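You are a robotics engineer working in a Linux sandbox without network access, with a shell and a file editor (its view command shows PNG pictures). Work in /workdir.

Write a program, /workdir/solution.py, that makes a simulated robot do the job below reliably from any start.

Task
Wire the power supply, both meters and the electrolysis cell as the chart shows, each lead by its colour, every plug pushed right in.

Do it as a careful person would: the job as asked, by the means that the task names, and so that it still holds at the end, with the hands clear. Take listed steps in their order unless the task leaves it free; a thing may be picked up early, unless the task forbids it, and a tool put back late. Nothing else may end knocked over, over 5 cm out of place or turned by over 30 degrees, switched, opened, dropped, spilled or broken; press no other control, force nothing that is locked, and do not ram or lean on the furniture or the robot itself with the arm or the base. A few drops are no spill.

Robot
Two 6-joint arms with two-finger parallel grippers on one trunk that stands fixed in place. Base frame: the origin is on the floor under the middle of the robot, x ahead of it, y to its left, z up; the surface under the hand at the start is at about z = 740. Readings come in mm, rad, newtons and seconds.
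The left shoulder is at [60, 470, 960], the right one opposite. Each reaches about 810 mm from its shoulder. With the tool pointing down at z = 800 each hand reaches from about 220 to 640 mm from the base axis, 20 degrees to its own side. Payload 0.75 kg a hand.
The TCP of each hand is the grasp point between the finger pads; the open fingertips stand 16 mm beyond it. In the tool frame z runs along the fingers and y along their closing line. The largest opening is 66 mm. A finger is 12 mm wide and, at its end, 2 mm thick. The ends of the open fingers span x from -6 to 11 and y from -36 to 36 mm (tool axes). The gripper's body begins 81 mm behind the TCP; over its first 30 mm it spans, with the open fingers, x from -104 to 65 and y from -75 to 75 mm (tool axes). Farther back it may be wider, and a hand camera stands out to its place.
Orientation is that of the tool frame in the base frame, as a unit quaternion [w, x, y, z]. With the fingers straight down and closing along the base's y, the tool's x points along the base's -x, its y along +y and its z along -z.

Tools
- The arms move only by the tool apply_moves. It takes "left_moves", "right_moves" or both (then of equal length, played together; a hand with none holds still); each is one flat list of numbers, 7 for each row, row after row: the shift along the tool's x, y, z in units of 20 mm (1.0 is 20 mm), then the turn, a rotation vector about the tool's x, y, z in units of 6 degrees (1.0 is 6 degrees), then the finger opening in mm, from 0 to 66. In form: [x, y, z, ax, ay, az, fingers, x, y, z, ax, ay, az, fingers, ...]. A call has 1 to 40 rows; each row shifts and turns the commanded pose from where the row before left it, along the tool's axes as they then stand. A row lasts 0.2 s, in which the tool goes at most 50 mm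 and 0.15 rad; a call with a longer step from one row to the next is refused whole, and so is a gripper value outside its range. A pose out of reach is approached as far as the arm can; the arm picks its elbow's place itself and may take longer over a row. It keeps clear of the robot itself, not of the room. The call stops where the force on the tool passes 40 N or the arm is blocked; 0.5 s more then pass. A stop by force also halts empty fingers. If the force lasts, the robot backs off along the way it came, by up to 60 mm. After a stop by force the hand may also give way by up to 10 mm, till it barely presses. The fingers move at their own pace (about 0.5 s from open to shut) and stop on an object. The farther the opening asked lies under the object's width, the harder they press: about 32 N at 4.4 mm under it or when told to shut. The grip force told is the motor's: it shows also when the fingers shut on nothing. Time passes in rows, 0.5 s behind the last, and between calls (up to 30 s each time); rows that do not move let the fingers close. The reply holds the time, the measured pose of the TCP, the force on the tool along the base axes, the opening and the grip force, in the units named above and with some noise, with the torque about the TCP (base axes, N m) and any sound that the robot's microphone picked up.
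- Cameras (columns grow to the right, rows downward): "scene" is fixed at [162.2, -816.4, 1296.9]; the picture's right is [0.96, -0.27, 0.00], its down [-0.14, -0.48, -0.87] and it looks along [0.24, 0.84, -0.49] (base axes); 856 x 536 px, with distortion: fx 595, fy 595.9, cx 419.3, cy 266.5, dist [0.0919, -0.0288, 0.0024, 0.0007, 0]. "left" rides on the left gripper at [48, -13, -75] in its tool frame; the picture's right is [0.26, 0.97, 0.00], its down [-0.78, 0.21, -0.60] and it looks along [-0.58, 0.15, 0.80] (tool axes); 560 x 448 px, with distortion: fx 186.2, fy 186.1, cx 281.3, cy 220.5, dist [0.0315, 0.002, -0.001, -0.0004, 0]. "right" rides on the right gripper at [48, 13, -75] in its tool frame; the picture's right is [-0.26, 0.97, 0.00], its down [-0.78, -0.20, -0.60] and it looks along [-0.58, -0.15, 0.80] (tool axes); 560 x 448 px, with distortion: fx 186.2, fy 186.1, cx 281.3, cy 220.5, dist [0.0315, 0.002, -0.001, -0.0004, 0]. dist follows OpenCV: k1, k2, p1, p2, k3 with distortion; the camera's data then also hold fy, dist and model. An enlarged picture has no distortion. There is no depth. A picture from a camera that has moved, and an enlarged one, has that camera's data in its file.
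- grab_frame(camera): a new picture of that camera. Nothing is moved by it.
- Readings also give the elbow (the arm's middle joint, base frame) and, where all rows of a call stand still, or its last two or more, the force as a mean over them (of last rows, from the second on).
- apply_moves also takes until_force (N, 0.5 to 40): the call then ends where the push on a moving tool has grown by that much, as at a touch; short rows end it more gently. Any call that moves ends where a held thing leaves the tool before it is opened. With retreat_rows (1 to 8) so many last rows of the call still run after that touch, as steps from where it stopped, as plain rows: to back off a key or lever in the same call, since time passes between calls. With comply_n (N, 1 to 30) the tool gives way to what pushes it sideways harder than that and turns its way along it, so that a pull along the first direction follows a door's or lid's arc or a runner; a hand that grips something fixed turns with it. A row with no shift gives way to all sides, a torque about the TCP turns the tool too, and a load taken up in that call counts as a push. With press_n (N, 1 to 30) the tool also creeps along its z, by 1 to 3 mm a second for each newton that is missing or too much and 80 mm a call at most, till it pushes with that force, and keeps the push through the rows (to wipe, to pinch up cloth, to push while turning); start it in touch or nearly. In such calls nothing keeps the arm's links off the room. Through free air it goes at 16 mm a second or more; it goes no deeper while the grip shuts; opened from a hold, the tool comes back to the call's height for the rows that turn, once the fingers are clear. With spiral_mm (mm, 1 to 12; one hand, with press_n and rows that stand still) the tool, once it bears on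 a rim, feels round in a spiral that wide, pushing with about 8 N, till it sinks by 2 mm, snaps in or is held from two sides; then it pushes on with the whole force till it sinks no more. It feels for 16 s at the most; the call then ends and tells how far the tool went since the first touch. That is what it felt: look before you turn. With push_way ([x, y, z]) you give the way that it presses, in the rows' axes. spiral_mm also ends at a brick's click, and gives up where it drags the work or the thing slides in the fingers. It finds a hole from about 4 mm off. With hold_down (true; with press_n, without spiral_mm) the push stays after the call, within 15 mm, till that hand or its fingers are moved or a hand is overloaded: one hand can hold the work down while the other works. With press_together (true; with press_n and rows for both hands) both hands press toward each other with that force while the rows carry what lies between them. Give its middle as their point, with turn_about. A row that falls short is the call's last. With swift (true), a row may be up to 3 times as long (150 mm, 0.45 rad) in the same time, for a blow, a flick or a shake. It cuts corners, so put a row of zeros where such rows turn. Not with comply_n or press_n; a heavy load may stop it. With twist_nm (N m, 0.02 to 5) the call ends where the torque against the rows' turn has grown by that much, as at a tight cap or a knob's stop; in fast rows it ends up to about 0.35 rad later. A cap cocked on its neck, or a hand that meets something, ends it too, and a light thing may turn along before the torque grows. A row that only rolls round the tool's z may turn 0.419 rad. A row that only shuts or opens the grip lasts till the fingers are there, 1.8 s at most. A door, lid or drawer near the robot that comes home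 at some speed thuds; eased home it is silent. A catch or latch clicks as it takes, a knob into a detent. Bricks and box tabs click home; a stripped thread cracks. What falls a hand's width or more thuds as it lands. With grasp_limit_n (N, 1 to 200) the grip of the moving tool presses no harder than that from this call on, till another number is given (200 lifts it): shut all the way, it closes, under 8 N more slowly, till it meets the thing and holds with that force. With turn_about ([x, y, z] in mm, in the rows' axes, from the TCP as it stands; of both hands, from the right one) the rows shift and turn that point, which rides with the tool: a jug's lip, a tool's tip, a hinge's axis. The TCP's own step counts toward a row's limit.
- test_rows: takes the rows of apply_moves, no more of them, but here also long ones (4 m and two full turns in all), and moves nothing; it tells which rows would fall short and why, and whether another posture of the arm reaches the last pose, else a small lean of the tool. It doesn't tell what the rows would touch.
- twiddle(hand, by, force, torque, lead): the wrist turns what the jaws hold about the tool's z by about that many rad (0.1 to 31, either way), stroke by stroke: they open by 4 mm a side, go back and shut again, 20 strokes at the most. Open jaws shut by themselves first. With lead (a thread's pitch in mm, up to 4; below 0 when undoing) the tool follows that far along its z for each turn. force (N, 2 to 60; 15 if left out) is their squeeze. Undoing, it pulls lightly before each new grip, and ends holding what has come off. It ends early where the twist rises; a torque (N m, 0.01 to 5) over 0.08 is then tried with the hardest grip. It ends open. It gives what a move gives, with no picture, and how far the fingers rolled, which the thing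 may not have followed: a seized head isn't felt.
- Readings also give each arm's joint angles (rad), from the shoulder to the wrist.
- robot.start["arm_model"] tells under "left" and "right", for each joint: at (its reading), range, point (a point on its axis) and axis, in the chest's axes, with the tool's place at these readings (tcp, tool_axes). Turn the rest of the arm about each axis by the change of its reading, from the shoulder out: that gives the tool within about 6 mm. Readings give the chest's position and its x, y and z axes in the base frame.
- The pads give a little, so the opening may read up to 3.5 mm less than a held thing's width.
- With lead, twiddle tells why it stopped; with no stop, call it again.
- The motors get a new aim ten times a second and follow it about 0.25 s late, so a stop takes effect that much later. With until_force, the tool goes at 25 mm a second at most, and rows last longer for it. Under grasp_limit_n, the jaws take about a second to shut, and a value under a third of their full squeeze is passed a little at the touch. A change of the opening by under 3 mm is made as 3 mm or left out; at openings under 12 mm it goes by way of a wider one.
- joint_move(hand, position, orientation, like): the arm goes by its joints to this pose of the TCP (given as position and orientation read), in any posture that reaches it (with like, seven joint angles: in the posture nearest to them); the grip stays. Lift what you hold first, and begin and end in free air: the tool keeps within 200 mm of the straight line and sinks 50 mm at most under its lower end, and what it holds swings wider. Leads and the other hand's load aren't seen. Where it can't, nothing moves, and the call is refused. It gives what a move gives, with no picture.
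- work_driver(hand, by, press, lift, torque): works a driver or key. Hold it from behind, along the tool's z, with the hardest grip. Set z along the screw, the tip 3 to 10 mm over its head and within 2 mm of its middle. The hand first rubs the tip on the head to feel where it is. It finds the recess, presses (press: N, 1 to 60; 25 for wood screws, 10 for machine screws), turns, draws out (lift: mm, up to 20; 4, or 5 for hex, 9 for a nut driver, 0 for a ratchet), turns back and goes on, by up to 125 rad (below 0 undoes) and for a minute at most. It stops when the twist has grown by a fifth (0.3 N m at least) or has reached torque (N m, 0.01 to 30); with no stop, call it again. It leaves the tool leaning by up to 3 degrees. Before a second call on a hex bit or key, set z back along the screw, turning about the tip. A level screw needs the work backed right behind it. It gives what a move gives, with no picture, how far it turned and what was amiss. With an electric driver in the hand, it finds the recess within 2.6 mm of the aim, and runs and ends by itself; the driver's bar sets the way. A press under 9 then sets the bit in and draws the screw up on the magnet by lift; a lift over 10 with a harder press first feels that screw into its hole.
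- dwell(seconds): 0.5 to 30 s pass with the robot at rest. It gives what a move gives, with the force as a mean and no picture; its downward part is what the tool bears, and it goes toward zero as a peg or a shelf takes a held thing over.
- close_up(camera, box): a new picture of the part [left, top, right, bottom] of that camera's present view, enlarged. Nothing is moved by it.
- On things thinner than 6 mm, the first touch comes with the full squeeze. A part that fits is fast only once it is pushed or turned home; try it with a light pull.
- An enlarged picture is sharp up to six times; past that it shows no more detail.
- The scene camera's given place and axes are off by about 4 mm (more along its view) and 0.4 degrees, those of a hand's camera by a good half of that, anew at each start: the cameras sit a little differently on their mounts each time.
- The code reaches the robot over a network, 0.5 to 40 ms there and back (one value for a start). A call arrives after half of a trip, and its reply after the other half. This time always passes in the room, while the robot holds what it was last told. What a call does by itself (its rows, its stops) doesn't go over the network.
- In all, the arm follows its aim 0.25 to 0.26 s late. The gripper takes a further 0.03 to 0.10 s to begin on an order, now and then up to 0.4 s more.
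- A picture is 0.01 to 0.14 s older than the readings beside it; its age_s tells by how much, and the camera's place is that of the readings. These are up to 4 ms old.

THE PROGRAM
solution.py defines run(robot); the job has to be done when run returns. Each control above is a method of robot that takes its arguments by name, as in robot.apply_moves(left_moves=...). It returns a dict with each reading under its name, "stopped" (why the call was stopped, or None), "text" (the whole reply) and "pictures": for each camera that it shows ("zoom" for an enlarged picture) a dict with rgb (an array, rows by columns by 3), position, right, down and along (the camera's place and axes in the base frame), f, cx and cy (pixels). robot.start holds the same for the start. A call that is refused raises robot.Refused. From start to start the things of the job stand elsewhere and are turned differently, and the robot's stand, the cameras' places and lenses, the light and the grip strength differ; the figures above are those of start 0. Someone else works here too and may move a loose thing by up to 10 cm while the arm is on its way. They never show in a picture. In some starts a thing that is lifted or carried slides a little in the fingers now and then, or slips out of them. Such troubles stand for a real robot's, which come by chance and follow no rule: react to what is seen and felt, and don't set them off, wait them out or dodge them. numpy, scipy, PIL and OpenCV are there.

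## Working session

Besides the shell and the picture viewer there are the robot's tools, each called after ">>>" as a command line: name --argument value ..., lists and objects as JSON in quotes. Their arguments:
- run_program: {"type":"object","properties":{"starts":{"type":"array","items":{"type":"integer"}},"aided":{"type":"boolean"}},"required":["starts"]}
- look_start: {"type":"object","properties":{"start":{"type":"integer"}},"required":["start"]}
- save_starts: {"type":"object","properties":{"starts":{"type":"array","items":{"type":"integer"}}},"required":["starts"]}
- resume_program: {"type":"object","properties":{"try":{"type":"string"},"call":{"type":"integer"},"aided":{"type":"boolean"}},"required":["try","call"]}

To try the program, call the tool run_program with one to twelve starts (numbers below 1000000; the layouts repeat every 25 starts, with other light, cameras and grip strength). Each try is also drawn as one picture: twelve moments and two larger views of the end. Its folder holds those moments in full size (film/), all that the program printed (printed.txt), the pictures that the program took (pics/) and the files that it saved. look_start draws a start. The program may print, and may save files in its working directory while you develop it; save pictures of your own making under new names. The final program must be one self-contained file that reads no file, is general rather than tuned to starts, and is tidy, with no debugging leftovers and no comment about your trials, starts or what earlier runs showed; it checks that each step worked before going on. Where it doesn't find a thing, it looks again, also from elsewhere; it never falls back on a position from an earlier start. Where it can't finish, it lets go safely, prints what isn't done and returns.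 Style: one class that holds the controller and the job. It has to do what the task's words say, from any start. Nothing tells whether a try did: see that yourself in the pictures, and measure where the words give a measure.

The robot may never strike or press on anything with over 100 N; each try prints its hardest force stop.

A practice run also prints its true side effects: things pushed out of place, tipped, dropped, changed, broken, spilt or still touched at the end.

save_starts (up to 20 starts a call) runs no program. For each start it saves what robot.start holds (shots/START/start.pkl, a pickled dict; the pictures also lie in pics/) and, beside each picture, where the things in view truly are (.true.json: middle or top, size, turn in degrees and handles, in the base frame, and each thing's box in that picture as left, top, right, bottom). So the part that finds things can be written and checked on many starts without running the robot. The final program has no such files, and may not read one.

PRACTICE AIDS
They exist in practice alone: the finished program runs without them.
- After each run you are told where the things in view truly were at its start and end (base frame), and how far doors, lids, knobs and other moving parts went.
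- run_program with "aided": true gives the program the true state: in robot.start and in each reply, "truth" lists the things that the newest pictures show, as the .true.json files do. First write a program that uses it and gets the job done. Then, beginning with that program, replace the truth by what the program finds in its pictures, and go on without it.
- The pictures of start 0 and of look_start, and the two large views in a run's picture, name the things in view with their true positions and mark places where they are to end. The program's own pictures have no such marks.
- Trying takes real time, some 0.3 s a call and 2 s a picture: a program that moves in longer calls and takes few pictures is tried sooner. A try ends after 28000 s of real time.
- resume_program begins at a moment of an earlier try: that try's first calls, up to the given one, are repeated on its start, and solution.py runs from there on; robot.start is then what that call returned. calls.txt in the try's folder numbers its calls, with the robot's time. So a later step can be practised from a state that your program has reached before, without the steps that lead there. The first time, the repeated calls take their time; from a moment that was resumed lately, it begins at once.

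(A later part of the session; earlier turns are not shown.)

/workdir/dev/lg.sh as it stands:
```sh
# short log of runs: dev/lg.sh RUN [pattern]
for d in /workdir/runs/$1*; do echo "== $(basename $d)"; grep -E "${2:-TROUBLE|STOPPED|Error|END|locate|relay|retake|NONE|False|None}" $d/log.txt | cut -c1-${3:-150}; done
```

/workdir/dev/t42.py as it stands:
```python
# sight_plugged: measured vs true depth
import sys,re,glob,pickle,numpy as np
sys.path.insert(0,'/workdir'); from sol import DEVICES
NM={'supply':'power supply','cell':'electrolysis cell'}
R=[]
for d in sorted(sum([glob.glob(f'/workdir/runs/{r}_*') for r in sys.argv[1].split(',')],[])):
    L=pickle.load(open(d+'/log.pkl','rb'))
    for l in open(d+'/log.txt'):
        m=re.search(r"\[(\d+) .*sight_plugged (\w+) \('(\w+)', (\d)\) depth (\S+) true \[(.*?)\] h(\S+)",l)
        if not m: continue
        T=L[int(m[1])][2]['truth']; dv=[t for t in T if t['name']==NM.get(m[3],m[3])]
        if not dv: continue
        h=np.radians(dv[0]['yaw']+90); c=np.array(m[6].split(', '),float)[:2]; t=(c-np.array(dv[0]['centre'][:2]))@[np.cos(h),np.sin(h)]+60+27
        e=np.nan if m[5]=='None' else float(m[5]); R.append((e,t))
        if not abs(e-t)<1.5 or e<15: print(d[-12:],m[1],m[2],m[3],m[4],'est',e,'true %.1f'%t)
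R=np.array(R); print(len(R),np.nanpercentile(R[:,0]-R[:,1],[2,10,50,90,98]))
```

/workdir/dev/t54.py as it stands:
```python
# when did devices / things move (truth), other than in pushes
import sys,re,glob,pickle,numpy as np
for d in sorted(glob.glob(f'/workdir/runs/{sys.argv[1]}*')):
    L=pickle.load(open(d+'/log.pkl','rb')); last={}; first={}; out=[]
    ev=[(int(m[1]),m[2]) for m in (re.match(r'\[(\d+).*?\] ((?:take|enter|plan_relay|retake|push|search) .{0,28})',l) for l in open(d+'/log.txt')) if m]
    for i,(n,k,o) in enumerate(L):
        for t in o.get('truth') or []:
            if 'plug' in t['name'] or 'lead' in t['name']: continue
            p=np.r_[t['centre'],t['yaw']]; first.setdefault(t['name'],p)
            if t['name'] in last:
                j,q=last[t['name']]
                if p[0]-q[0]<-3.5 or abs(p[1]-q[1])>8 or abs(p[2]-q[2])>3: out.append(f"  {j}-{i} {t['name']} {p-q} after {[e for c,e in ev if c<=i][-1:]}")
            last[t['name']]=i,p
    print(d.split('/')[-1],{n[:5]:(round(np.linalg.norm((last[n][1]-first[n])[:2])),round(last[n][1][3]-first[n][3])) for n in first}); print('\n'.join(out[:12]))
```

>>> run_program --starts '[218,203,210,219,220,221,223,209,216,204,205,206]' --aided true

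```text
start 218: the program ran to its end; ended at 958 s after 755 calls; force stops 0; side effects: none; picture: runs/031_start218/film.png
truly, at the start (base frame, mm): red lead middle [292.0, 220.0, 744.0]; red plug middle [353.0, 304.0, 746.0], turned -64.0 degrees; red plug middle [402.0, 228.0, 746.0], turned -62.0 degrees; yellow lead middle [340.0, 116.0, 743.0]; yellow plug middle [446.0, 138.0, 746.0], turned -105.0 degrees; yellow plug middle [420.0, 42.0, 746.0], turned -105.0 degrees; black lead middle [275.0, -23.0, 742.0]; black plug middle [410.0, 170.0, 746.0], turned -93.0 degrees; black plug middle [432.0, -216.0, 746.0], turned -89.0 degrees; green lead middle [364.0, -113.0, 743.0]; green plug middle [467.0, -62.0, 746.0], turned -92.0 degrees; green plug middle [463.0, -171.0, 746.0], turned -92.0 degrees; blue lead middle [386.0, -335.0, 743.0]; blue plug middle [488.0, -297.0, 746.0], turned -97.0 degrees; blue plug middle [476.0, -397.0, 746.0], turned -97.0 degrees; voltmeter middle [595.0, -293.0, 801.0], turned -90.0 degrees
truly, at the end (base frame, mm): red lead middle [445.0, 156.0, 766.0]; red plug middle [525.0, 248.0, 775.0], turned -90.0 degrees; red plug middle [524.0, 125.0, 775.0], turned -90.0 degrees; yellow lead middle [432.0, 35.0, 758.0]; yellow plug middle [525.0, 77.0, 775.0], turned -90.0 degrees; yellow plug middle [525.0, -24.0, 775.0], turned -90.0 degrees; black lead middle [379.0, 72.0, 750.0]; black plug middle [525.0, 292.0, 775.0], turned -90.0 degrees; black plug middle [524.0, -116.0, 775.0], turned -90.0 degrees; green lead middle [437.0, -166.0, 758.0]; green plug middle [525.0, -64.0, 775.0], turned -90.0 degrees; green plug middle [525.0, -269.0, 775.0], turned -90.0 degrees; blue lead middle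 [435.0, -236.0, 758.0]; blue plug middle [524.0, -156.0, 775.0], turned -90.0 degrees; blue plug middle [525.0, -317.0, 775.0], turned -90.0 degrees; voltmeter middle [596.0, -293.0, 801.0], turned -90.0 degrees
A step failed: the blue plug can't be taken as planned.
A step failed: the blue plug can't be taken as planned.

start 203: the program ran to its end; ended at 864 s after 678 calls; force stops 0; side effects: none; picture: runs/031_start203/film.png
truly, at the start (base frame, mm): red lead middle [297.0, 307.0, 743.0]; red plug middle [393.0, 359.0, 746.0], turned -89.0 degrees; red plug middle [394.0, 259.0, 746.0], turned -89.0 degrees; yellow lead middle [244.0, 119.0, 744.0]; yellow plug middle [345.0, 153.0, 746.0], turned -99.0 degrees; yellow plug middle [333.0, 54.0, 746.0], turned -102.0 degrees; black lead middle [241.0, 14.0, 743.0]; black plug middle [363.0, 224.0, 746.0], turned -82.0 degrees; black plug middle [411.0, -163.0, 746.0], turned -83.0 degrees; green lead middle [331.0, -28.0, 743.0]; green plug middle [427.0, 34.0, 746.0], turned -86.0 degrees; green plug middle [435.0, -75.0, 746.0], turned -86.0 degrees; blue lead middle [323.0, -295.0, 743.0]; blue plug middle [421.0, -247.0, 746.0], turned -91.0 degrees; blue plug middle [419.0, -347.0, 746.0], turned -91.0 degrees; ammeter middle [543.0, 125.0, 801.0], turned -92.0 degrees
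truly, at the end (base frame, mm): red lead middle [376.0, 202.0, 760.0]; red plug middle [463.0, 276.0, 775.0], turned -87.0 degrees; red plug middle [475.0, 149.0, 775.0], turned -90.0 degrees; yellow lead middle [380.0, 56.0, 759.0]; yellow plug middle [475.0, 101.0, 775.0], turned -90.0 degrees; yellow plug middle [475.0, 13.0, 775.0], turned -90.0 degrees; black lead middle [349.0, 70.0, 752.0]; black plug middle [460.0, 320.0, 775.0], turned -86.0 degrees; black plug middle [475.0, -79.0, 775.0], turned -90.0 degrees; green lead middle [383.0, -122.0, 764.0]; green plug middle [475.0, -27.0, 775.0], turned -90.0 degrees; green plug middle [475.0, -219.0, 775.0], turned -90.0 degrees; blue lead middle [384.0, -183.0, 761.0]; blue plug middle [475.0, -119.0, 775.0], turned -90.0 degrees; blue plug middle [475.0, -267.0, 775.0], turned -90.0 degrees; power supply middle [533.0, 303.0, 796.0], turned -86.0 degrees
A step failed: the red plug can't be taken as planned.

start 210: the program ran to its end; ended at 997 s after 754 calls; force stops 0; side effects: none; picture: runs/031_start210/film.png
truly, at the start (base frame, mm): red lead middle [367.0, 324.0, 743.0]; red plug middle [465.0, 370.0, 746.0], turned -92.0 degrees; red plug middle [461.0, 270.0, 746.0], turned -92.0 degrees; yellow lead middle [356.0, 67.0, 744.0]; yellow plug middle [443.0, 136.0, 746.0], turned -80.0 degrees; yellow plug middle [456.0, 39.0, 746.0], turned -74.0 degrees; black lead middle [272.0, 14.0, 739.0]; black plug middle [450.0, 183.0, 746.0], turned -99.0 degrees; black plug middle [387.0, -201.0, 746.0], turned -99.0 degrees; green lead middle [351.0, -38.0, 745.0]; green plug middle [464.0, -16.0, 746.0], turned -106.0 degrees; green plug middle [429.0, -120.0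, 746.0], turned -106.0 degrees; blue lead middle [355.0, -293.0, 743.0]; blue plug middle [460.0, -269.0, 746.0], turned -105.0 degrees; blue plug middle [435.0, -366.0, 746.0], turned -105.0 degrees; ammeter middle [580.0, 78.0, 801.0], turned -91.0 degrees
truly, at the end (base frame, mm): red lead middle [431.0, 181.0, 764.0]; red plug middle [520.0, 236.0, 775.0], turned -88.0 degrees; red plug middle [525.0, 106.0, 775.0], turned -90.0 degrees; yellow lead middle [431.0, 6.0, 757.0]; yellow plug middle [525.0, 57.0, 775.0], turned -90.0 degrees; yellow plug middle [525.0, -37.0, 775.0], turned -90.0 degrees; black lead middle [394.0, 25.0, 752.0]; black plug middle [519.0, 280.0, 775.0], turned -87.0 degrees; black plug middle [525.0, -129.0, 775.0], turned -90.0 degrees; green lead middle [435.0, -177.0, 764.0]; green plug middle [525.0, -77.0, 775.0], turned -90.0 degrees; green plug middle [525.0, -260.0, 775.0], turned -90.0 degrees; blue lead middle [436.0, -219.0, 765.0]; blue plug middle [525.0, -169.0, 775.0], turned -90.0 degrees; blue plug middle [525.0, -308.0, 775.0], turned -90.0 degrees; voltmeter middle [596.0, -284.0, 801.0], turned -90.0 degrees

start 219: the program ran to its end; ended at 826 s after 661 calls; force stops 0; side effects: none; picture: runs/031_start219/film.png
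truly, at the start (base frame, mm): red lead middle [349.0, 314.0, 743.0]; red plug middle [444.0, 366.0, 746.0], turned -89.0 degrees; red plug middle [446.0, 266.0, 746.0], turned -89.0 degrees; yellow lead middle [308.0, 39.0, 743.0]; yellow plug middle [413.0, 65.0, 746.0], turned -103.0 degrees; yellow plug middle [390.0, -32.0, 746.0], turned -104.0 degrees; black lead middle [269.0, 15.0, 724.0]; black plug middle [418.0, 208.0, 746.0], turned -85.0 degrees; black plug middle [416.0, -177.0, 746.0], turned -95.0 degrees; green lead middle [371.0, -59.0, 743.0]; green plug middle [472.0, -5.0, 746.0], turned -91.0 degrees; green plug middle [471.0, -115.0, 746.0], turned -91.0 degrees; blue lead middle [355.0, -329.0, 743.0]; blue plug middle [433.0, -253.0, 746.0], turned -73.0 degrees; blue plug middle [462.0, -349.0, 746.0], turned -73.0 degrees; voltmeter middle [576.0, -231.0, 801.0], turned -90.0 degrees
truly, at the end (base frame, mm): red lead middle [425.0, 215.0, 759.0]; red plug middle [513.0, 283.0, 775.0], turned -85.0 degrees; red plug middle [525.0, 161.0, 775.0], turned -90.0 degrees; yellow lead middle [431.0, 64.0, 758.0]; yellow plug middle [525.0, 113.0, 775.0], turned -90.0 degrees; yellow plug middle [525.0, 13.0, 775.0], turned -90.0 degrees; black lead middle [391.0, 101.0, 751.0]; black plug middle [509.0, 327.0, 775.0], turned -85.0 degrees; black plug middle [525.0, -79.0, 775.0], turned -90.0 degrees; green lead middle [433.0, -117.0, 757.0]; green plug middle [525.0, -27.0, 775.0], turned -90.0 degrees; green plug middle [525.0, -210.0, 775.0], turned -90.0 degrees; blue lead middle [433.0, -188.0, 759.0]; blue plug middle [525.0, -119.0, 775.0], turned -90.0 degrees; blue plug middle [525.0, -258.0, 775.0], turned -90.0 degrees; power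 supply middle [582.0, 311.0, 796.0], turned -85.0 degrees

start 220: the program ran to its end; ended at 836 s after 675 calls; force stops 0; side effects: none; picture: runs/031_start220/film.png
truly, at the start (base frame, mm): red lead middle [299.0, 219.0, 744.0]; red plug middle [398.0, 266.0, 746.0], turned -89.0 degrees; red plug middle [392.0, 164.0, 746.0], turned -95.0 degrees; yellow lead middle [369.0, 137.0, 743.0]; yellow plug middle [477.0, 147.0, 746.0], turned -112.0 degrees; yellow plug middle [439.0, 54.0, 746.0], turned -112.0 degrees; black lead middle [305.0, 34.0, 742.0]; black plug middle [461.0, 223.0, 746.0], turned -92.0 degrees; black plug middle [447.0, -167.0, 746.0], turned -92.0 degrees; green lead middle [362.0, -81.0, 743.0]; green plug middle [454.0, -22.0, 746.0], turned -81.0 degrees; green plug middle [470.0, -131.0, 746.0], turned -81.0 degrees; blue lead middle [261.0, -197.0, 744.0]; blue plug middle [350.0, -140.0, 746.0], turned -86.0 degrees; blue plug middle [364.0, -237.0, 746.0], turned -86.0 degrees; electrolysis cell middle [595.0, -53.0, 814.0], turned -90.0 degrees
truly, at the end (base frame, mm): red lead middle [430.0, 225.0, 758.0]; red plug middle [520.0, 289.0, 775.0], turned -91.0 degrees; red plug middle [524.0, 156.0, 775.0], turned -90.0 degrees; yellow lead middle [431.0, 60.0, 757.0]; yellow plug middle [525.0, 108.0, 775.0], turned -90.0 degrees; yellow plug middle [525.0, 13.0, 775.0], turned -90.0 degrees; black lead middle [401.0, 77.0, 751.0]; black plug middle [522.0, 333.0, 775.0], turned -91.0 degrees; black plug middle [525.0, -79.0, 775.0], turned -90.0 degrees; green lead middle [435.0, -122.0, 763.0]; green plug middle [525.0, -27.0, 775.0], turned -90.0 degrees; green plug middle [525.0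, -228.0, 775.0], turned -90.0 degrees; blue lead middle [436.0, -185.0, 764.0]; blue plug middle [525.0, -119.0, 775.0], turned -90.0 degrees; blue plug middle [525.0, -276.0, 775.0], turned -90.0 degrees; power supply middle [592.0, 310.0, 796.0], turned -91.0 degrees

start 221: the program ran to its end; ended at 926 s after 691 calls; force stops 0; side effects: none; picture: runs/031_start221/film.png
truly, at the start (base frame, mm): red lead middle [357.0, 427.0, 743.0]; red plug middle [443.0, 493.0, 746.0], turned -80.0 degrees; red plug middle [461.0, 395.0, 746.0], turned -80.0 degrees; yellow lead middle [271.0, 127.0, 745.0]; yellow plug middle [346.0, 202.0, 746.0], turned -73.0 degrees; yellow plug middle [380.0, 112.0, 746.0], turned -73.0 degrees; black lead middle [286.0, 145.0, 742.0]; black plug middle [442.0, 335.0, 746.0], turned -92.0 degrees; black plug middle [431.0, -55.0, 746.0], turned -92.0 degrees; green lead middle [382.0, 142.0, 743.0]; green plug middle [481.0, 198.0, 746.0], turned -89.0 degrees; green plug middle [483.0, 88.0, 746.0], turned -89.0 degrees; blue lead middle [299.0, -110.0, 743.0]; blue plug middle [407.0, -105.0, 746.0], turned -115.0 degrees; blue plug middle [365.0, -196.0, 746.0], turned -115.0 degrees; power supply middle [587.0, 419.0, 796.0], turned -89.0 degrees
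truly, at the end (base frame, mm): red lead middle [431.0, 330.0, 758.0]; red plug middle [522.0, 399.0, 775.0], turned -90.0 degrees; red plug middle [525.0, 262.0, 775.0], turned -90.0 degrees; yellow lead middle [441.0, 133.0, 768.0]; yellow plug middle [525.0, 214.0, 775.0], turned -90.0 degrees; yellow plug middle [525.0, 113.0, 775.0], turned -90.0 degrees; black lead middle [378.0, 219.0, 750.0]; black plug middle [522.0, 443.0, 775.0], turned -90.0 degrees; black plug middle [525.0, 21.0, 775.0], turned -90.0 degrees; green lead middle [436.0, -12.0, 763.0]; green plug middle [525.0, 73.0, 775.0], turned -90.0 degrees; green plug middle [525.0, -120.0, 775.0], turned -90.0 degrees; blue lead middle [434.0, -92.0, 760.0]; blue plug middle [525.0, -19.0, 775.0], turned -90.0 degrees; blue plug middle [525.0, -169.0, 775.0], turned -90.0 degrees; power supply middle [593.0, 421.0, 796.0], turned -90.0 degrees

start 223: the program ran to its end; ended at 892 s after 702 calls; force stops 0; side effects: none; picture: runs/031_start223/film.png
truly, at the start (base frame, mm): red lead middle [235.0, 158.0, 744.0]; red plug middle [331.0, 211.0, 746.0], turned -87.0 degrees; red plug middle [331.0, 109.0, 746.0], turned -89.0 degrees; yellow lead middle [321.0, 24.0, 743.0]; yellow plug middle [409.0, 87.0, 746.0], turned -82.0 degrees; yellow plug middle [424.0, -12.0, 746.0], turned -82.0 degrees; black lead middle [255.0, 1.0, 742.0]; black plug middle [408.0, 192.0, 746.0], turned -91.0 degrees; black plug middle [399.0, -198.0, 746.0], turned -91.0 degrees; green lead middle [318.0, -113.0, 743.0]; green plug middle [419.0, -58.0, 746.0], turned -90.0 degrees; green plug middle [419.0, -168.0, 746.0], turned -90.0 degrees; blue lead middle [298.0, -296.0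, 743.0]; blue plug middle [399.0, -256.0, 746.0], turned -96.0 degrees; blue plug middle [389.0, -355.0, 746.0], turned -96.0 degrees; voltmeter middle [540.0, -296.0, 801.0], turned -86.0 degrees
truly, at the end (base frame, mm): red lead middle [379.0, 179.0, 763.0]; red plug middle [470.0, 233.0, 775.0], turned -86.0 degrees; red plug middle [475.0, 111.0, 775.0], turned -90.0 degrees; yellow lead middle [381.0, 15.0, 758.0]; yellow plug middle [475.0, 64.0, 775.0], turned -90.0 degrees; yellow plug middle [475.0, -34.0, 775.0], turned -90.0 degrees; black lead middle [328.0, 32.0, 751.0]; black plug middle [467.0, 277.0, 775.0], turned -86.0 degrees; black plug middle [475.0, -126.0, 775.0], turned -90.0 degrees; green lead middle [384.0, -171.0, 760.0]; green plug middle [475.0, -74.0, 775.0], turned -90.0 degrees; green plug middle [475.0, -269.0, 775.0], turned -90.0 degrees; blue lead middle [384.0, -241.0, 758.0]; blue plug middle [475.0, -166.0, 775.0], turned -90.0 degrees; blue plug middle [475.0, -317.0, 775.0], turned -90.0 degrees; voltmeter middle [546.0, -293.0, 801.0], turned -90.0 degrees

start 209: the program ran to its end; ended at 1008 s after 771 calls; force stops 0; side effects: none; picture: runs/031_start209/film.png
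truly, at the start (base frame, mm): red lead middle [287.0, 256.0, 743.0]; red plug middle [365.0, 332.0, 746.0], turned -73.0 degrees; red plug middle [394.0, 236.0, 746.0], turned -73.0 degrees; yellow lead middle [355.0, 82.0, 743.0]; yellow plug middle [457.0, 119.0, 746.0], turned -97.0 degrees; yellow plug middle [444.0, 19.0, 746.0], turned -97.0 degrees; black lead middle [294.0, -11.0, 743.0]; black plug middle [439.0, 188.0, 746.0], turned -88.0 degrees; black plug middle [441.0, -192.0, 746.0], turned -82.0 degrees; green lead middle [351.0, -106.0, 743.0]; green plug middle [445.0, -40.0, 746.0], turned -84.0 degrees; green plug middle [457.0, -150.0, 746.0], turned -84.0 degrees; blue lead middle [312.0, -253.0, 744.0]; blue plug middle [418.0, -267.0, 746.0], turned -124.0 degrees; blue plug middle [371.0, -340.0, 746.0], turned -118.0 degrees; ammeter middle [595.0, 87.0, 801.0], turned -90.0 degrees
truly, at the end (base frame, mm): red lead middle [427.0, 193.0, 763.0]; red plug middle [509.0, 244.0, 775.0], turned -97.0 degrees; red plug middle [525.0, 112.0, 775.0], turned -91.0 degrees; yellow lead middle [431.0, 11.0, 758.0]; yellow plug middle [525.0, 64.0, 775.0], turned -90.0 degrees; yellow plug middle [525.0, -44.0, 775.0], turned -90.0 degrees; black lead middle [399.0, 32.0, 751.0]; black plug middle [514.0, 288.0, 775.0], turned -96.0 degrees; black plug middle [525.0, -136.0, 775.0], turned -90.0 degrees; green lead middle [432.0, -169.0, 757.0]; green plug middle [525.0, -84.0, 775.0], turned -90.0 degrees; green plug middle [525.0, -259.0, 775.0], turned -90.0 degrees; blue lead middle [442.0, -216.0, 762.0]; blue plug middle [525.0, -176.0, 775.0], turned -89.0 degrees; blue plug middle [525.0, -307.0, 775.0], turned -90.0 degrees; power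 supply middle [582.0, 258.0, 796.0], turned -97.0 degrees
A step failed: the blue plug can't be taken as planned.

start 216: the program ran to its end; ended at 985 s after 740 calls; force stops 0; side effects: none; picture: runs/031_start216/film.png
truly, at the start (base frame, mm): red lead middle [318.0, 263.0, 743.0]; red plug middle [413.0, 316.0, 746.0], turned -88.0 degrees; red plug middle [417.0, 216.0, 746.0], turned -88.0 degrees; yellow lead middle [300.0, 40.0, 743.0]; yellow plug middle [397.0, 90.0, 746.0], turned -90.0 degrees; yellow plug middle [396.0, -10.0, 746.0], turned -90.0 degrees; black lead middle [258.0, -63.0, 742.0]; black plug middle [412.0, 128.0, 746.0], turned -92.0 degrees; black plug middle [401.0, -262.0, 746.0], turned -92.0 degrees; green lead middle [296.0, -116.0, 743.0]; green plug middle [391.0, -52.0, 746.0], turned -85.0 degrees; green plug middle [401.0, -162.0, 746.0], turned -85.0 degrees; blue lead middle [298.0, -354.0, 743.0]; blue plug middle [398.0, -311.0, 746.0], turned -94.0 degrees; blue plug middle [391.0, -411.0, 746.0], turned -94.0 degrees; voltmeter middle [534.0, -350.0, 801.0], turned -96.0 degrees
truly, at the end (base frame, mm): red lead middle [379.0, 115.0, 758.0]; red plug middle [471.0, 168.0, 775.0], turned -86.0 degrees; red plug middle [475.0, 67.0, 775.0], turned -90.0 degrees; yellow lead middle [381.0, -35.0, 758.0]; yellow plug middle [475.0, 19.0, 775.0], turned -89.0 degrees; yellow plug middle [475.0, -87.0, 775.0], turned -90.0 degrees; black lead middle [329.0, -13.0, 750.0]; black plug middle [469.0, 212.0, 775.0], turned -86.0 degrees; black plug middle [475.0, -179.0, 775.0], turned -90.0 degrees; green lead middle [386.0, -229.0, 764.0]; green plug middle [475.0, -127.0, 775.0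], turned -90.0 degrees; green plug middle [475.0, -331.0, 775.0], turned -90.0 degrees; blue lead middle [397.0, -272.0, 765.0]; blue plug middle [475.0, -219.0, 775.0], turned -90.0 degrees; blue plug middle [475.0, -379.0, 775.0], turned -91.0 degrees; voltmeter middle [546.0, -355.0, 801.0], turned -90.0 degrees

start 204: the program ran to its end; ended at 866 s after 690 calls; force stops 0; side effects: none; picture: runs/031_start204/film.png
truly, at the start (base frame, mm): red lead middle [336.0, 318.0, 743.0]; red plug middle [444.0, 324.0, 746.0], turned -114.0 degrees; red plug middle [403.0, 233.0, 746.0], turned -114.0 degrees; yellow lead middle [343.0, 4.0, 743.0]; yellow plug middle [399.0, 97.0, 746.0], turned -59.0 degrees; yellow plug middle [451.0, 12.0, 746.0], turned -59.0 degrees; black lead middle [296.0, -7.0, 742.0]; black plug middle [447.0, 186.0, 746.0], turned -91.0 degrees; black plug middle [441.0, -204.0, 746.0], turned -91.0 degrees; green lead middle [336.0, -106.0, 743.0]; green plug middle [434.0, -46.0, 746.0], turned -87.0 degrees; green plug middle [439.0, -156.0, 746.0], turned -87.0 degrees; blue lead middle [343.0, -283.0, 743.0]; blue plug middle [442.0, -238.0, 746.0], turned -93.0 degrees; blue plug middle [437.0, -338.0, 746.0], turned -93.0 degrees; ammeter middle [587.0, 80.0, 801.0], turned -86.0 degrees
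truly, at the end (base frame, mm): red lead middle [430.0, 186.0, 766.0]; red plug middle [518.0, 237.0, 775.0], turned -89.0 degrees; red plug middle [525.0, 109.0, 775.0], turned -91.0 degrees; yellow lead middle [430.0, 8.0, 758.0]; yellow plug middle [524.0, 60.0, 775.0], turned -90.0 degrees; yellow plug middle [525.0, -43.0, 775.0], turned -90.0 degrees; black lead middle [378.0, 40.0, 751.0]; black plug middle [518.0, 281.0, 775.0], turned -89.0 degrees; black plug middle [525.0, -135.0, 775.0], turned -90.0 degrees; green lead middle [435.0, -180.0, 757.0]; green plug middle [525.0, -83.0, 775.0], turned -90.0 degrees; green plug middle [525.0, -279.0, 775.0], turned -90.0 degrees; blue lead middle [434.0, -250.0, 758.0]; blue plug middle [525.0, -175.0, 775.0], turned -90.0 degrees; blue plug middle [525.0, -327.0, 775.0], turned -90.0 degrees; voltmeter middle [596.0, -303.0, 801.0], turned -90.0 degrees

start 205: the program ran to its end; ended at 1003 s after 754 calls; force stops 0; side effects: none; picture: runs/031_start205/film.png
truly, at the start (base frame, mm): red lead middle [289.0, 386.0, 743.0]; red plug middle [396.0, 367.0, 746.0], turned -127.0 degrees; red plug middle [336.0, 288.0, 746.0], turned -127.0 degrees; yellow lead middle [318.0, 111.0, 743.0]; yellow plug middle [418.0, 152.0, 746.0], turned -95.0 degrees; yellow plug middle [410.0, 53.0, 746.0], turned -95.0 degrees; black lead middle [266.0, 4.0, 742.0]; black plug middle [391.0, 216.0, 746.0], turned -83.0 degrees; black plug middle [439.0, -171.0, 746.0], turned -83.0 degrees; green lead middle [293.0, -22.0, 743.0]; green plug middle [407.0, -12.0, 746.0], turned -114.0 degrees; green plug middle [363.0, -113.0, 746.0], turned -113.0 degrees; blue lead middle [284.0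, -260.0, 743.0]; blue plug middle [384.0, -219.0, 746.0], turned -95.0 degrees; blue plug middle [375.0, -318.0, 746.0], turned -95.0 degrees; ammeter middle [540.0, 141.0, 801.0], turned -93.0 degrees
truly, at the end (base frame, mm): red lead middle [381.0, 223.0, 760.0]; red plug middle [475.0, 290.0, 775.0], turned -90.0 degrees; red plug middle [475.0, 164.0, 775.0], turned -90.0 degrees; yellow lead middle [381.0, 66.0, 758.0]; yellow plug middle [475.0, 116.0, 775.0], turned -90.0 degrees; yellow plug middle [475.0, 17.0, 775.0], turned -90.0 degrees; black lead middle [343.0, 113.0, 751.0]; black plug middle [474.0, 334.0, 775.0], turned -90.0 degrees; black plug middle [475.0, -75.0, 775.0], turned -90.0 degrees; green lead middle [386.0, -120.0, 757.0]; green plug middle [475.0, -23.0, 775.0], turned -90.0 degrees; green plug middle [475.0, -219.0, 775.0], turned -90.0 degrees; blue lead middle [385.0, -198.0, 758.0]; blue plug middle [475.0, -115.0, 775.0], turned -90.0 degrees; blue plug middle [475.0, -267.0, 775.0], turned -90.0 degrees; power supply middle [546.0, 312.0, 796.0], turned -90.0 degrees

start 206: the program ran to its end; ended at 895 s after 690 calls; force stops 0; side effects: none; picture: runs/031_start206/film.png
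truly, at the start (base frame, mm): red lead middle [286.0, 379.0, 743.0]; red plug middle [390.0, 410.0, 746.0], turned -101.0 degrees; red plug middle [371.0, 311.0, 746.0], turned -101.0 degrees; yellow lead middle [279.0, 98.0, 745.0]; yellow plug middle [350.0, 182.0, 746.0], turned -65.0 degrees; yellow plug middle [386.0, 90.0, 746.0], turned -67.0 degrees; black lead middle [283.0, 41.0, 742.0]; black plug middle [423.0, 241.0, 746.0], turned -88.0 degrees; black plug middle [436.0, -149.0, 746.0], turned -88.0 degrees; green lead middle [311.0, -13.0, 743.0]; green plug middle [410.0, 45.0, 746.0], turned -88.0 degrees; green plug middle [413.0, -65.0, 746.0], turned -88.0 degrees; blue lead middle [243.0, -195.0, 744.0]; blue plug middle [339.0, -142.0, 746.0], turned -88.0 degrees; blue plug middle [341.0, -243.0, 746.0], turned -89.0 degrees; ammeter middle [542.0, 129.0, 801.0], turned -92.0 degrees
truly, at the end (base frame, mm): red lead middle [377.0, 228.0, 762.0]; red plug middle [462.0, 291.0, 775.0], turned -94.0 degrees; red plug middle [475.0, 153.0, 775.0], turned -90.0 degrees; yellow lead middle [380.0, 57.0, 758.0]; yellow plug middle [475.0, 105.0, 775.0], turned -90.0 degrees; yellow plug middle [475.0, 10.0, 775.0], turned -90.0 degrees; black lead middle [330.0, 84.0, 751.0]; black plug middle [465.0, 335.0, 775.0], turned -93.0 degrees; black plug middle [475.0, -82.0, 775.0], turned -90.0 degrees; green lead middle [382.0, -124.0, 763.0]; green plug middle [475.0, -30.0, 775.0], turned -90.0 degrees; green plug middle [475.0, -217.0, 775.0], turned -90.0 degrees; blue lead middle [384.0, -194.0, 759.0]; blue plug middle [475.0, -122.0, 775.0], turned -90.0 degrees; blue plug middle [475.0, -265.0, 775.0], turned -90.0 degrees; power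 supply middle [534.0, 308.0, 796.0], turned -94.0 degrees
```

```bash
cd /workdir && sh dev/lg.sh 031 "TROUBLE|STOPPED|Error|END|locate|retake|None|SNAG|TANGLED|push \(.*False|rim" 135; python3 dev/t42.py 031 | tail -15; python3 dev/t55.py 031 | tail -30; python3 dev/t54.py 031 | tail
```

```text
== 031_start203
[356] TROUBLE the red plug can't be taken as planned
END 10 calls 678 real 871
== 031_start204
   STOPPED 155 stopped in row 5 (right hand): the arm was blocked; the commanded pose is n
   STOPPED 275 stopped in row 5 (left hand): the arm was blocked; the commanded pose is no
END 10 calls 690 real 842
== 031_start205
[437 595s] plan_relay ('cell', 3) TANGLED right (25, 0, 0, 0) from [274.6 -63.7 748.3] h97.9 p0.0 to [298.4 -93.7 746. ] h6.3 p0.0
[454 616s] plan_relay ('cell', 3) TANGLED right (25, 0, 0, 0) from [274.9 -64.  748.3] h97.8 p0.0 to [298.4 -94.  746. ] h6.2 p0.0
[466 641s] plan_relay ('cell', 3) TANGLED right (12, 0, 0, 0) from [301.7 -95.1 747.5] h51.9 p0.1 to [ 298.4 -125.1  746. ] h0.0 p0.0
[482 662s] plan_relay ('cell', 3) TANGLED right (12, 0, 0, 0) from [301.3 -94.8 747.5] h51.9 p0.1 to [ 298.4 -124.8  746. ] h0.0 p0.0
END 10 calls 754 real 951
== 031_start206
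[50 96s] plan_relay ('cell', 3) TANGLED right (25, 0, 0, 0) from [ 343.9 -140.9  743.8] h2.2 p-0.3 to [ 323.9 -110.9  746. ] h0.0 p0.0
[68 119s] plan_relay ('cell', 3) TANGLED right (25, 0, 0, 0) from [ 343.6 -140.8  743.8] h2.2 p-0.4 to [ 323.6 -110.8  746. ] h0.0 p0.0
END 10 calls 690 real 859
== 031_start209
[311 420s] locate supply sup 513.5,261.6,-6.7 amm 526.0,85.1,0.4 cel 529.8,-95.3,0.5 vol 515.7,-275.4,4.1
[558] TROUBLE the blue plug can't be taken as planned
[558 730s] plan_relay ('cell', 3) TANGLED right (38, 25, 0, 7) from [ 486.8 -231.7  744.4] h-62.1 p-9.1 to [ 461.3 -201.7  746. ] h0.0 
[576 757s] plan_relay ('cell', 3) TANGLED right (38, 25, 0, 7) from [ 486.5 -230.2  744. ] h-62.1 p-8.9 to [ 461.3 -200.2  746. ] h0.0 
[654 860s] plan_relay ('cell', 3) TANGLED right (25, 0, 0, 0) from [ 431.4 -259.5  745. ] h-72.6 p-12.0 to [ 411.4 -304.5  746. ] h0.0 
[672 883s] plan_relay ('cell', 3) TANGLED right (25, 0, 0, 0) from [ 431.8 -259.5  744.9] h-72.6 p-12.1 to [ 411.8 -304.5  746. ] h0.0 
END 10 calls 771 real 972
== 031_start210
END 10 calls 754 real 955
== 031_start216
   STOPPED 340 stopped in row 4 (left hand): the arm was blocked; the commanded pose is no
   STOPPED 341 stopped in row 5 (left hand): the arm was blocked; the commanded pose is no
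   STOPPED 698 stopped in row 5 (left hand): the arm was blocked; the commanded pose is no
   STOPPED 699 stopped in row 5 (left hand): the arm was blocked; the commanded pose is no
END 10 calls 740 real 929
== 031_start218
[47 87s] locate supply sup 517.0,258.9,-0.1 amm 519.0,77.9,3.1 cel 528.6,-82.2,6.4 vol 541.3,-277.9,1.1
[443] TROUBLE the blue plug can't be taken as planned
[505] TROUBLE the blue plug can't be taken as planned
[569 718s] locate cell sup 534.3,262.0,0.3 amm 535.6,110.5,-1.1 cel 527.2,-86.1,1.8 vol 536.6,-283.8,-0.8
[631 798s] plan_relay ('ammeter', 1) TANGLED left (25, 0, 0, 0) from [453.5 143.5 744.3] h37.6 p0.2 to [443.1 173.5 746. ] h0.0 p0.0
[650 821s] plan_relay ('ammeter', 1) TANGLED left (25, 0, 0, 0) from [453.3 143.3 745. ] h37.5 p-0.1 to [443.1 173.3 746. ] h0.0 p0.0
   STOPPED 711 stopped in row 5 (left hand): the arm was blocked; the commanded pose is no
   STOPPED 712 stopped in row 5 (left hand): the arm was blocked; the commanded pose is no
   STOPPED 713 stopped in row 5 (left hand): the arm was blocked; the commanded pose is no
   STOPPED 714 stopped in row 5 (left hand): the arm was blocked; the commanded pose is no
END 10 calls 755 real 925
== 031_start219
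END 10 calls 661 real 798
== 031_start220
   STOPPED 517 stopped in row 5 (left hand): the arm was blocked; the commanded pose is no
END 10 calls 675 real 864
== 031_start221
END 10 calls 691 real 913
== 031_start223
[476 610s] plan_relay ('ammeter', 0) TANGLED left (25, 0, 0, 0) from [341.6  97.7 744.5] h-50.6 p-0.0 to [329.  127.7 746. ] h0.0 p0.0
[493 632s] plan_relay ('ammeter', 0) TANGLED left (25, 0, 0, 0) from [343.9  98.6 743.6] h-50.7 p-0.0 to [359.  128.6 746. ] h0.0 p0.0
END 10 calls 702 real 847
031_start221 221 black supply 0 est 16.2 true 14.6
240 [-0.9        -0.41        0.          0.55259424  1.05406848]
117 cols n snapped pfree z0 p0 z p Fz dyaw
[ 5.94  1.   -0.62 -0.41 -0.11 -0.53  0.18  3.41  0.72] [1.83 0.   0.8  0.68 1.16 0.67 1.18 1.59 0.74]
[[ 1.     nan  0.13 -0.35  0.27 -0.3   0.25 -0.31  0.47]
 [  nan   nan   nan   nan   nan   nan   nan   nan   nan]
 [ 0.13   nan  1.    0.12  0.52  0.17  0.52  0.16  0.11]
 [-0.35   nan  0.12  1.   -0.17  0.92 -0.19  0.23 -0.24]
 [ 0.27   nan  0.52 -0.17  1.   -0.12  0.93  0.27  0.2 ]
 [-0.3    nan  0.17  0.92 -0.12  1.   -0.16  0.19 -0.13]
 [ 0.25   nan  0.52 -0.19  0.93 -0.16  1.    0.31  0.17]
 [-0.31   nan  0.16  0.23  0.27  0.19  0.31  1.   -0.13]
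 [ 0.47   nan  0.11 -0.24  0.2  -0.13  0.17 -0.13  1.  ]]
-9 -3 1 [10.    1.   -4.4  -0.8  -4.   -1.11 -3.57  2.14  0.14]
-3 -2 0 [nan nan nan nan nan nan nan nan nan]
-2 -1 7 [ 6.86  1.   -1.24 -0.37 -1.86 -0.44 -1.7   2.5   0.77]
-1 0 31 [ 5.58  1.   -0.9  -0.3  -1.03 -0.46 -0.88  3.03  0.58]
0 1 44 [ 5.55  1.   -0.52 -0.3  -0.02 -0.45  0.19  3.23  0.78]
1 2 24 [ 5.62  1.   -0.38 -0.57  0.67 -0.59  1.27  3.92  0.77]
2 9 10 [ 8.5   1.    0.09 -0.85  2.1  -0.99  2.48  4.9   0.85]
[]
031_start218 {'voltm': (1, 0), 'ammet': (16, -3), 'power': (12, 1), 'elect': (7, -4)}

031_start219 {'voltm': (20, 0), 'elect': (1, 0), 'ammet': (1, 0), 'power': (1, 0)}

031_start220 {'elect': (1, 0), 'voltm': (21, -4), 'ammet': (10, -1), 'power': (1, -1)}

031_start221 {'power': (6, -1), 'elect': (1, 0), 'ammet': (1, 0), 'voltm': (1, 0)}

031_start223 {'voltm': (7, -4), 'ammet': (1, 0), 'power': (1, 0), 'elect': (10, -4)}
numpy/lib/_function_base_impl.py:3065: RuntimeWarning: invalid value encountered in divide
  c /= stddev[:, None]
numpy/lib/_function_base_impl.py:3066: RuntimeWarning: invalid value encountered in divide
  c /= stddev[None, :]
/workdir/dev/t55.py:24: RuntimeWarning: Mean of empty slice.
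  B=R[(R[:,6]>=lo)&(R[:,6]<hi)]; print(lo,hi,len(B),B.mean(0))
numpy/_core/_methods.py:136: RuntimeWarning: invalid value encountered in divide
  ret = um.true_divide(
```

```bash
cd /workdir && cp sol.py dev/sol_031.py && awk 'length>100 {n++} END {print n}' sol.py; awk 'length>100 {print FILENAME":"FNR": "length}' sol.py | cut -d: -f2,3 | tr '\n' ' '; python3 -m pyflakes sol.py 2>&1 | head; python3 -m pycodestyle --version 2>&1 | head -1; rm -rf runs/026_* ; du -sh runs; df -h /workdir | tail -1
```

```text
50
39: 101 197: 102 211: 106 242: 101 271: 101 357: 103 378: 107 479: 109 515: 104 537: 103 563: 104 565: 107 661: 102 680: 101 686: 106 724: 104 734: 107 797: 106 852: 104 870: 101 872: 106 879: 105 896: 114 913: 112 915: 115 936: 102 943: 103 955: 105 1009: 104 1029: 101 1057: 104 1063: 103 1076: 115 1089: 103 1130: 104 1188: 107 1202: 101 1213: 103 1228: 107 1257: 102 1278: 101 1286: 108 1303: 101 1315: 106 1325: 109 1350: 117 1351: 101 1433: 106 1483: 114 1528: 105 
python3.13: No module named pyflakes
python3.13: No module named pycodestyle
4.2G	runs
/dev/vda        252G  8.1G   74G  10% /
```

View /workdir/runs/031_start218/film.png

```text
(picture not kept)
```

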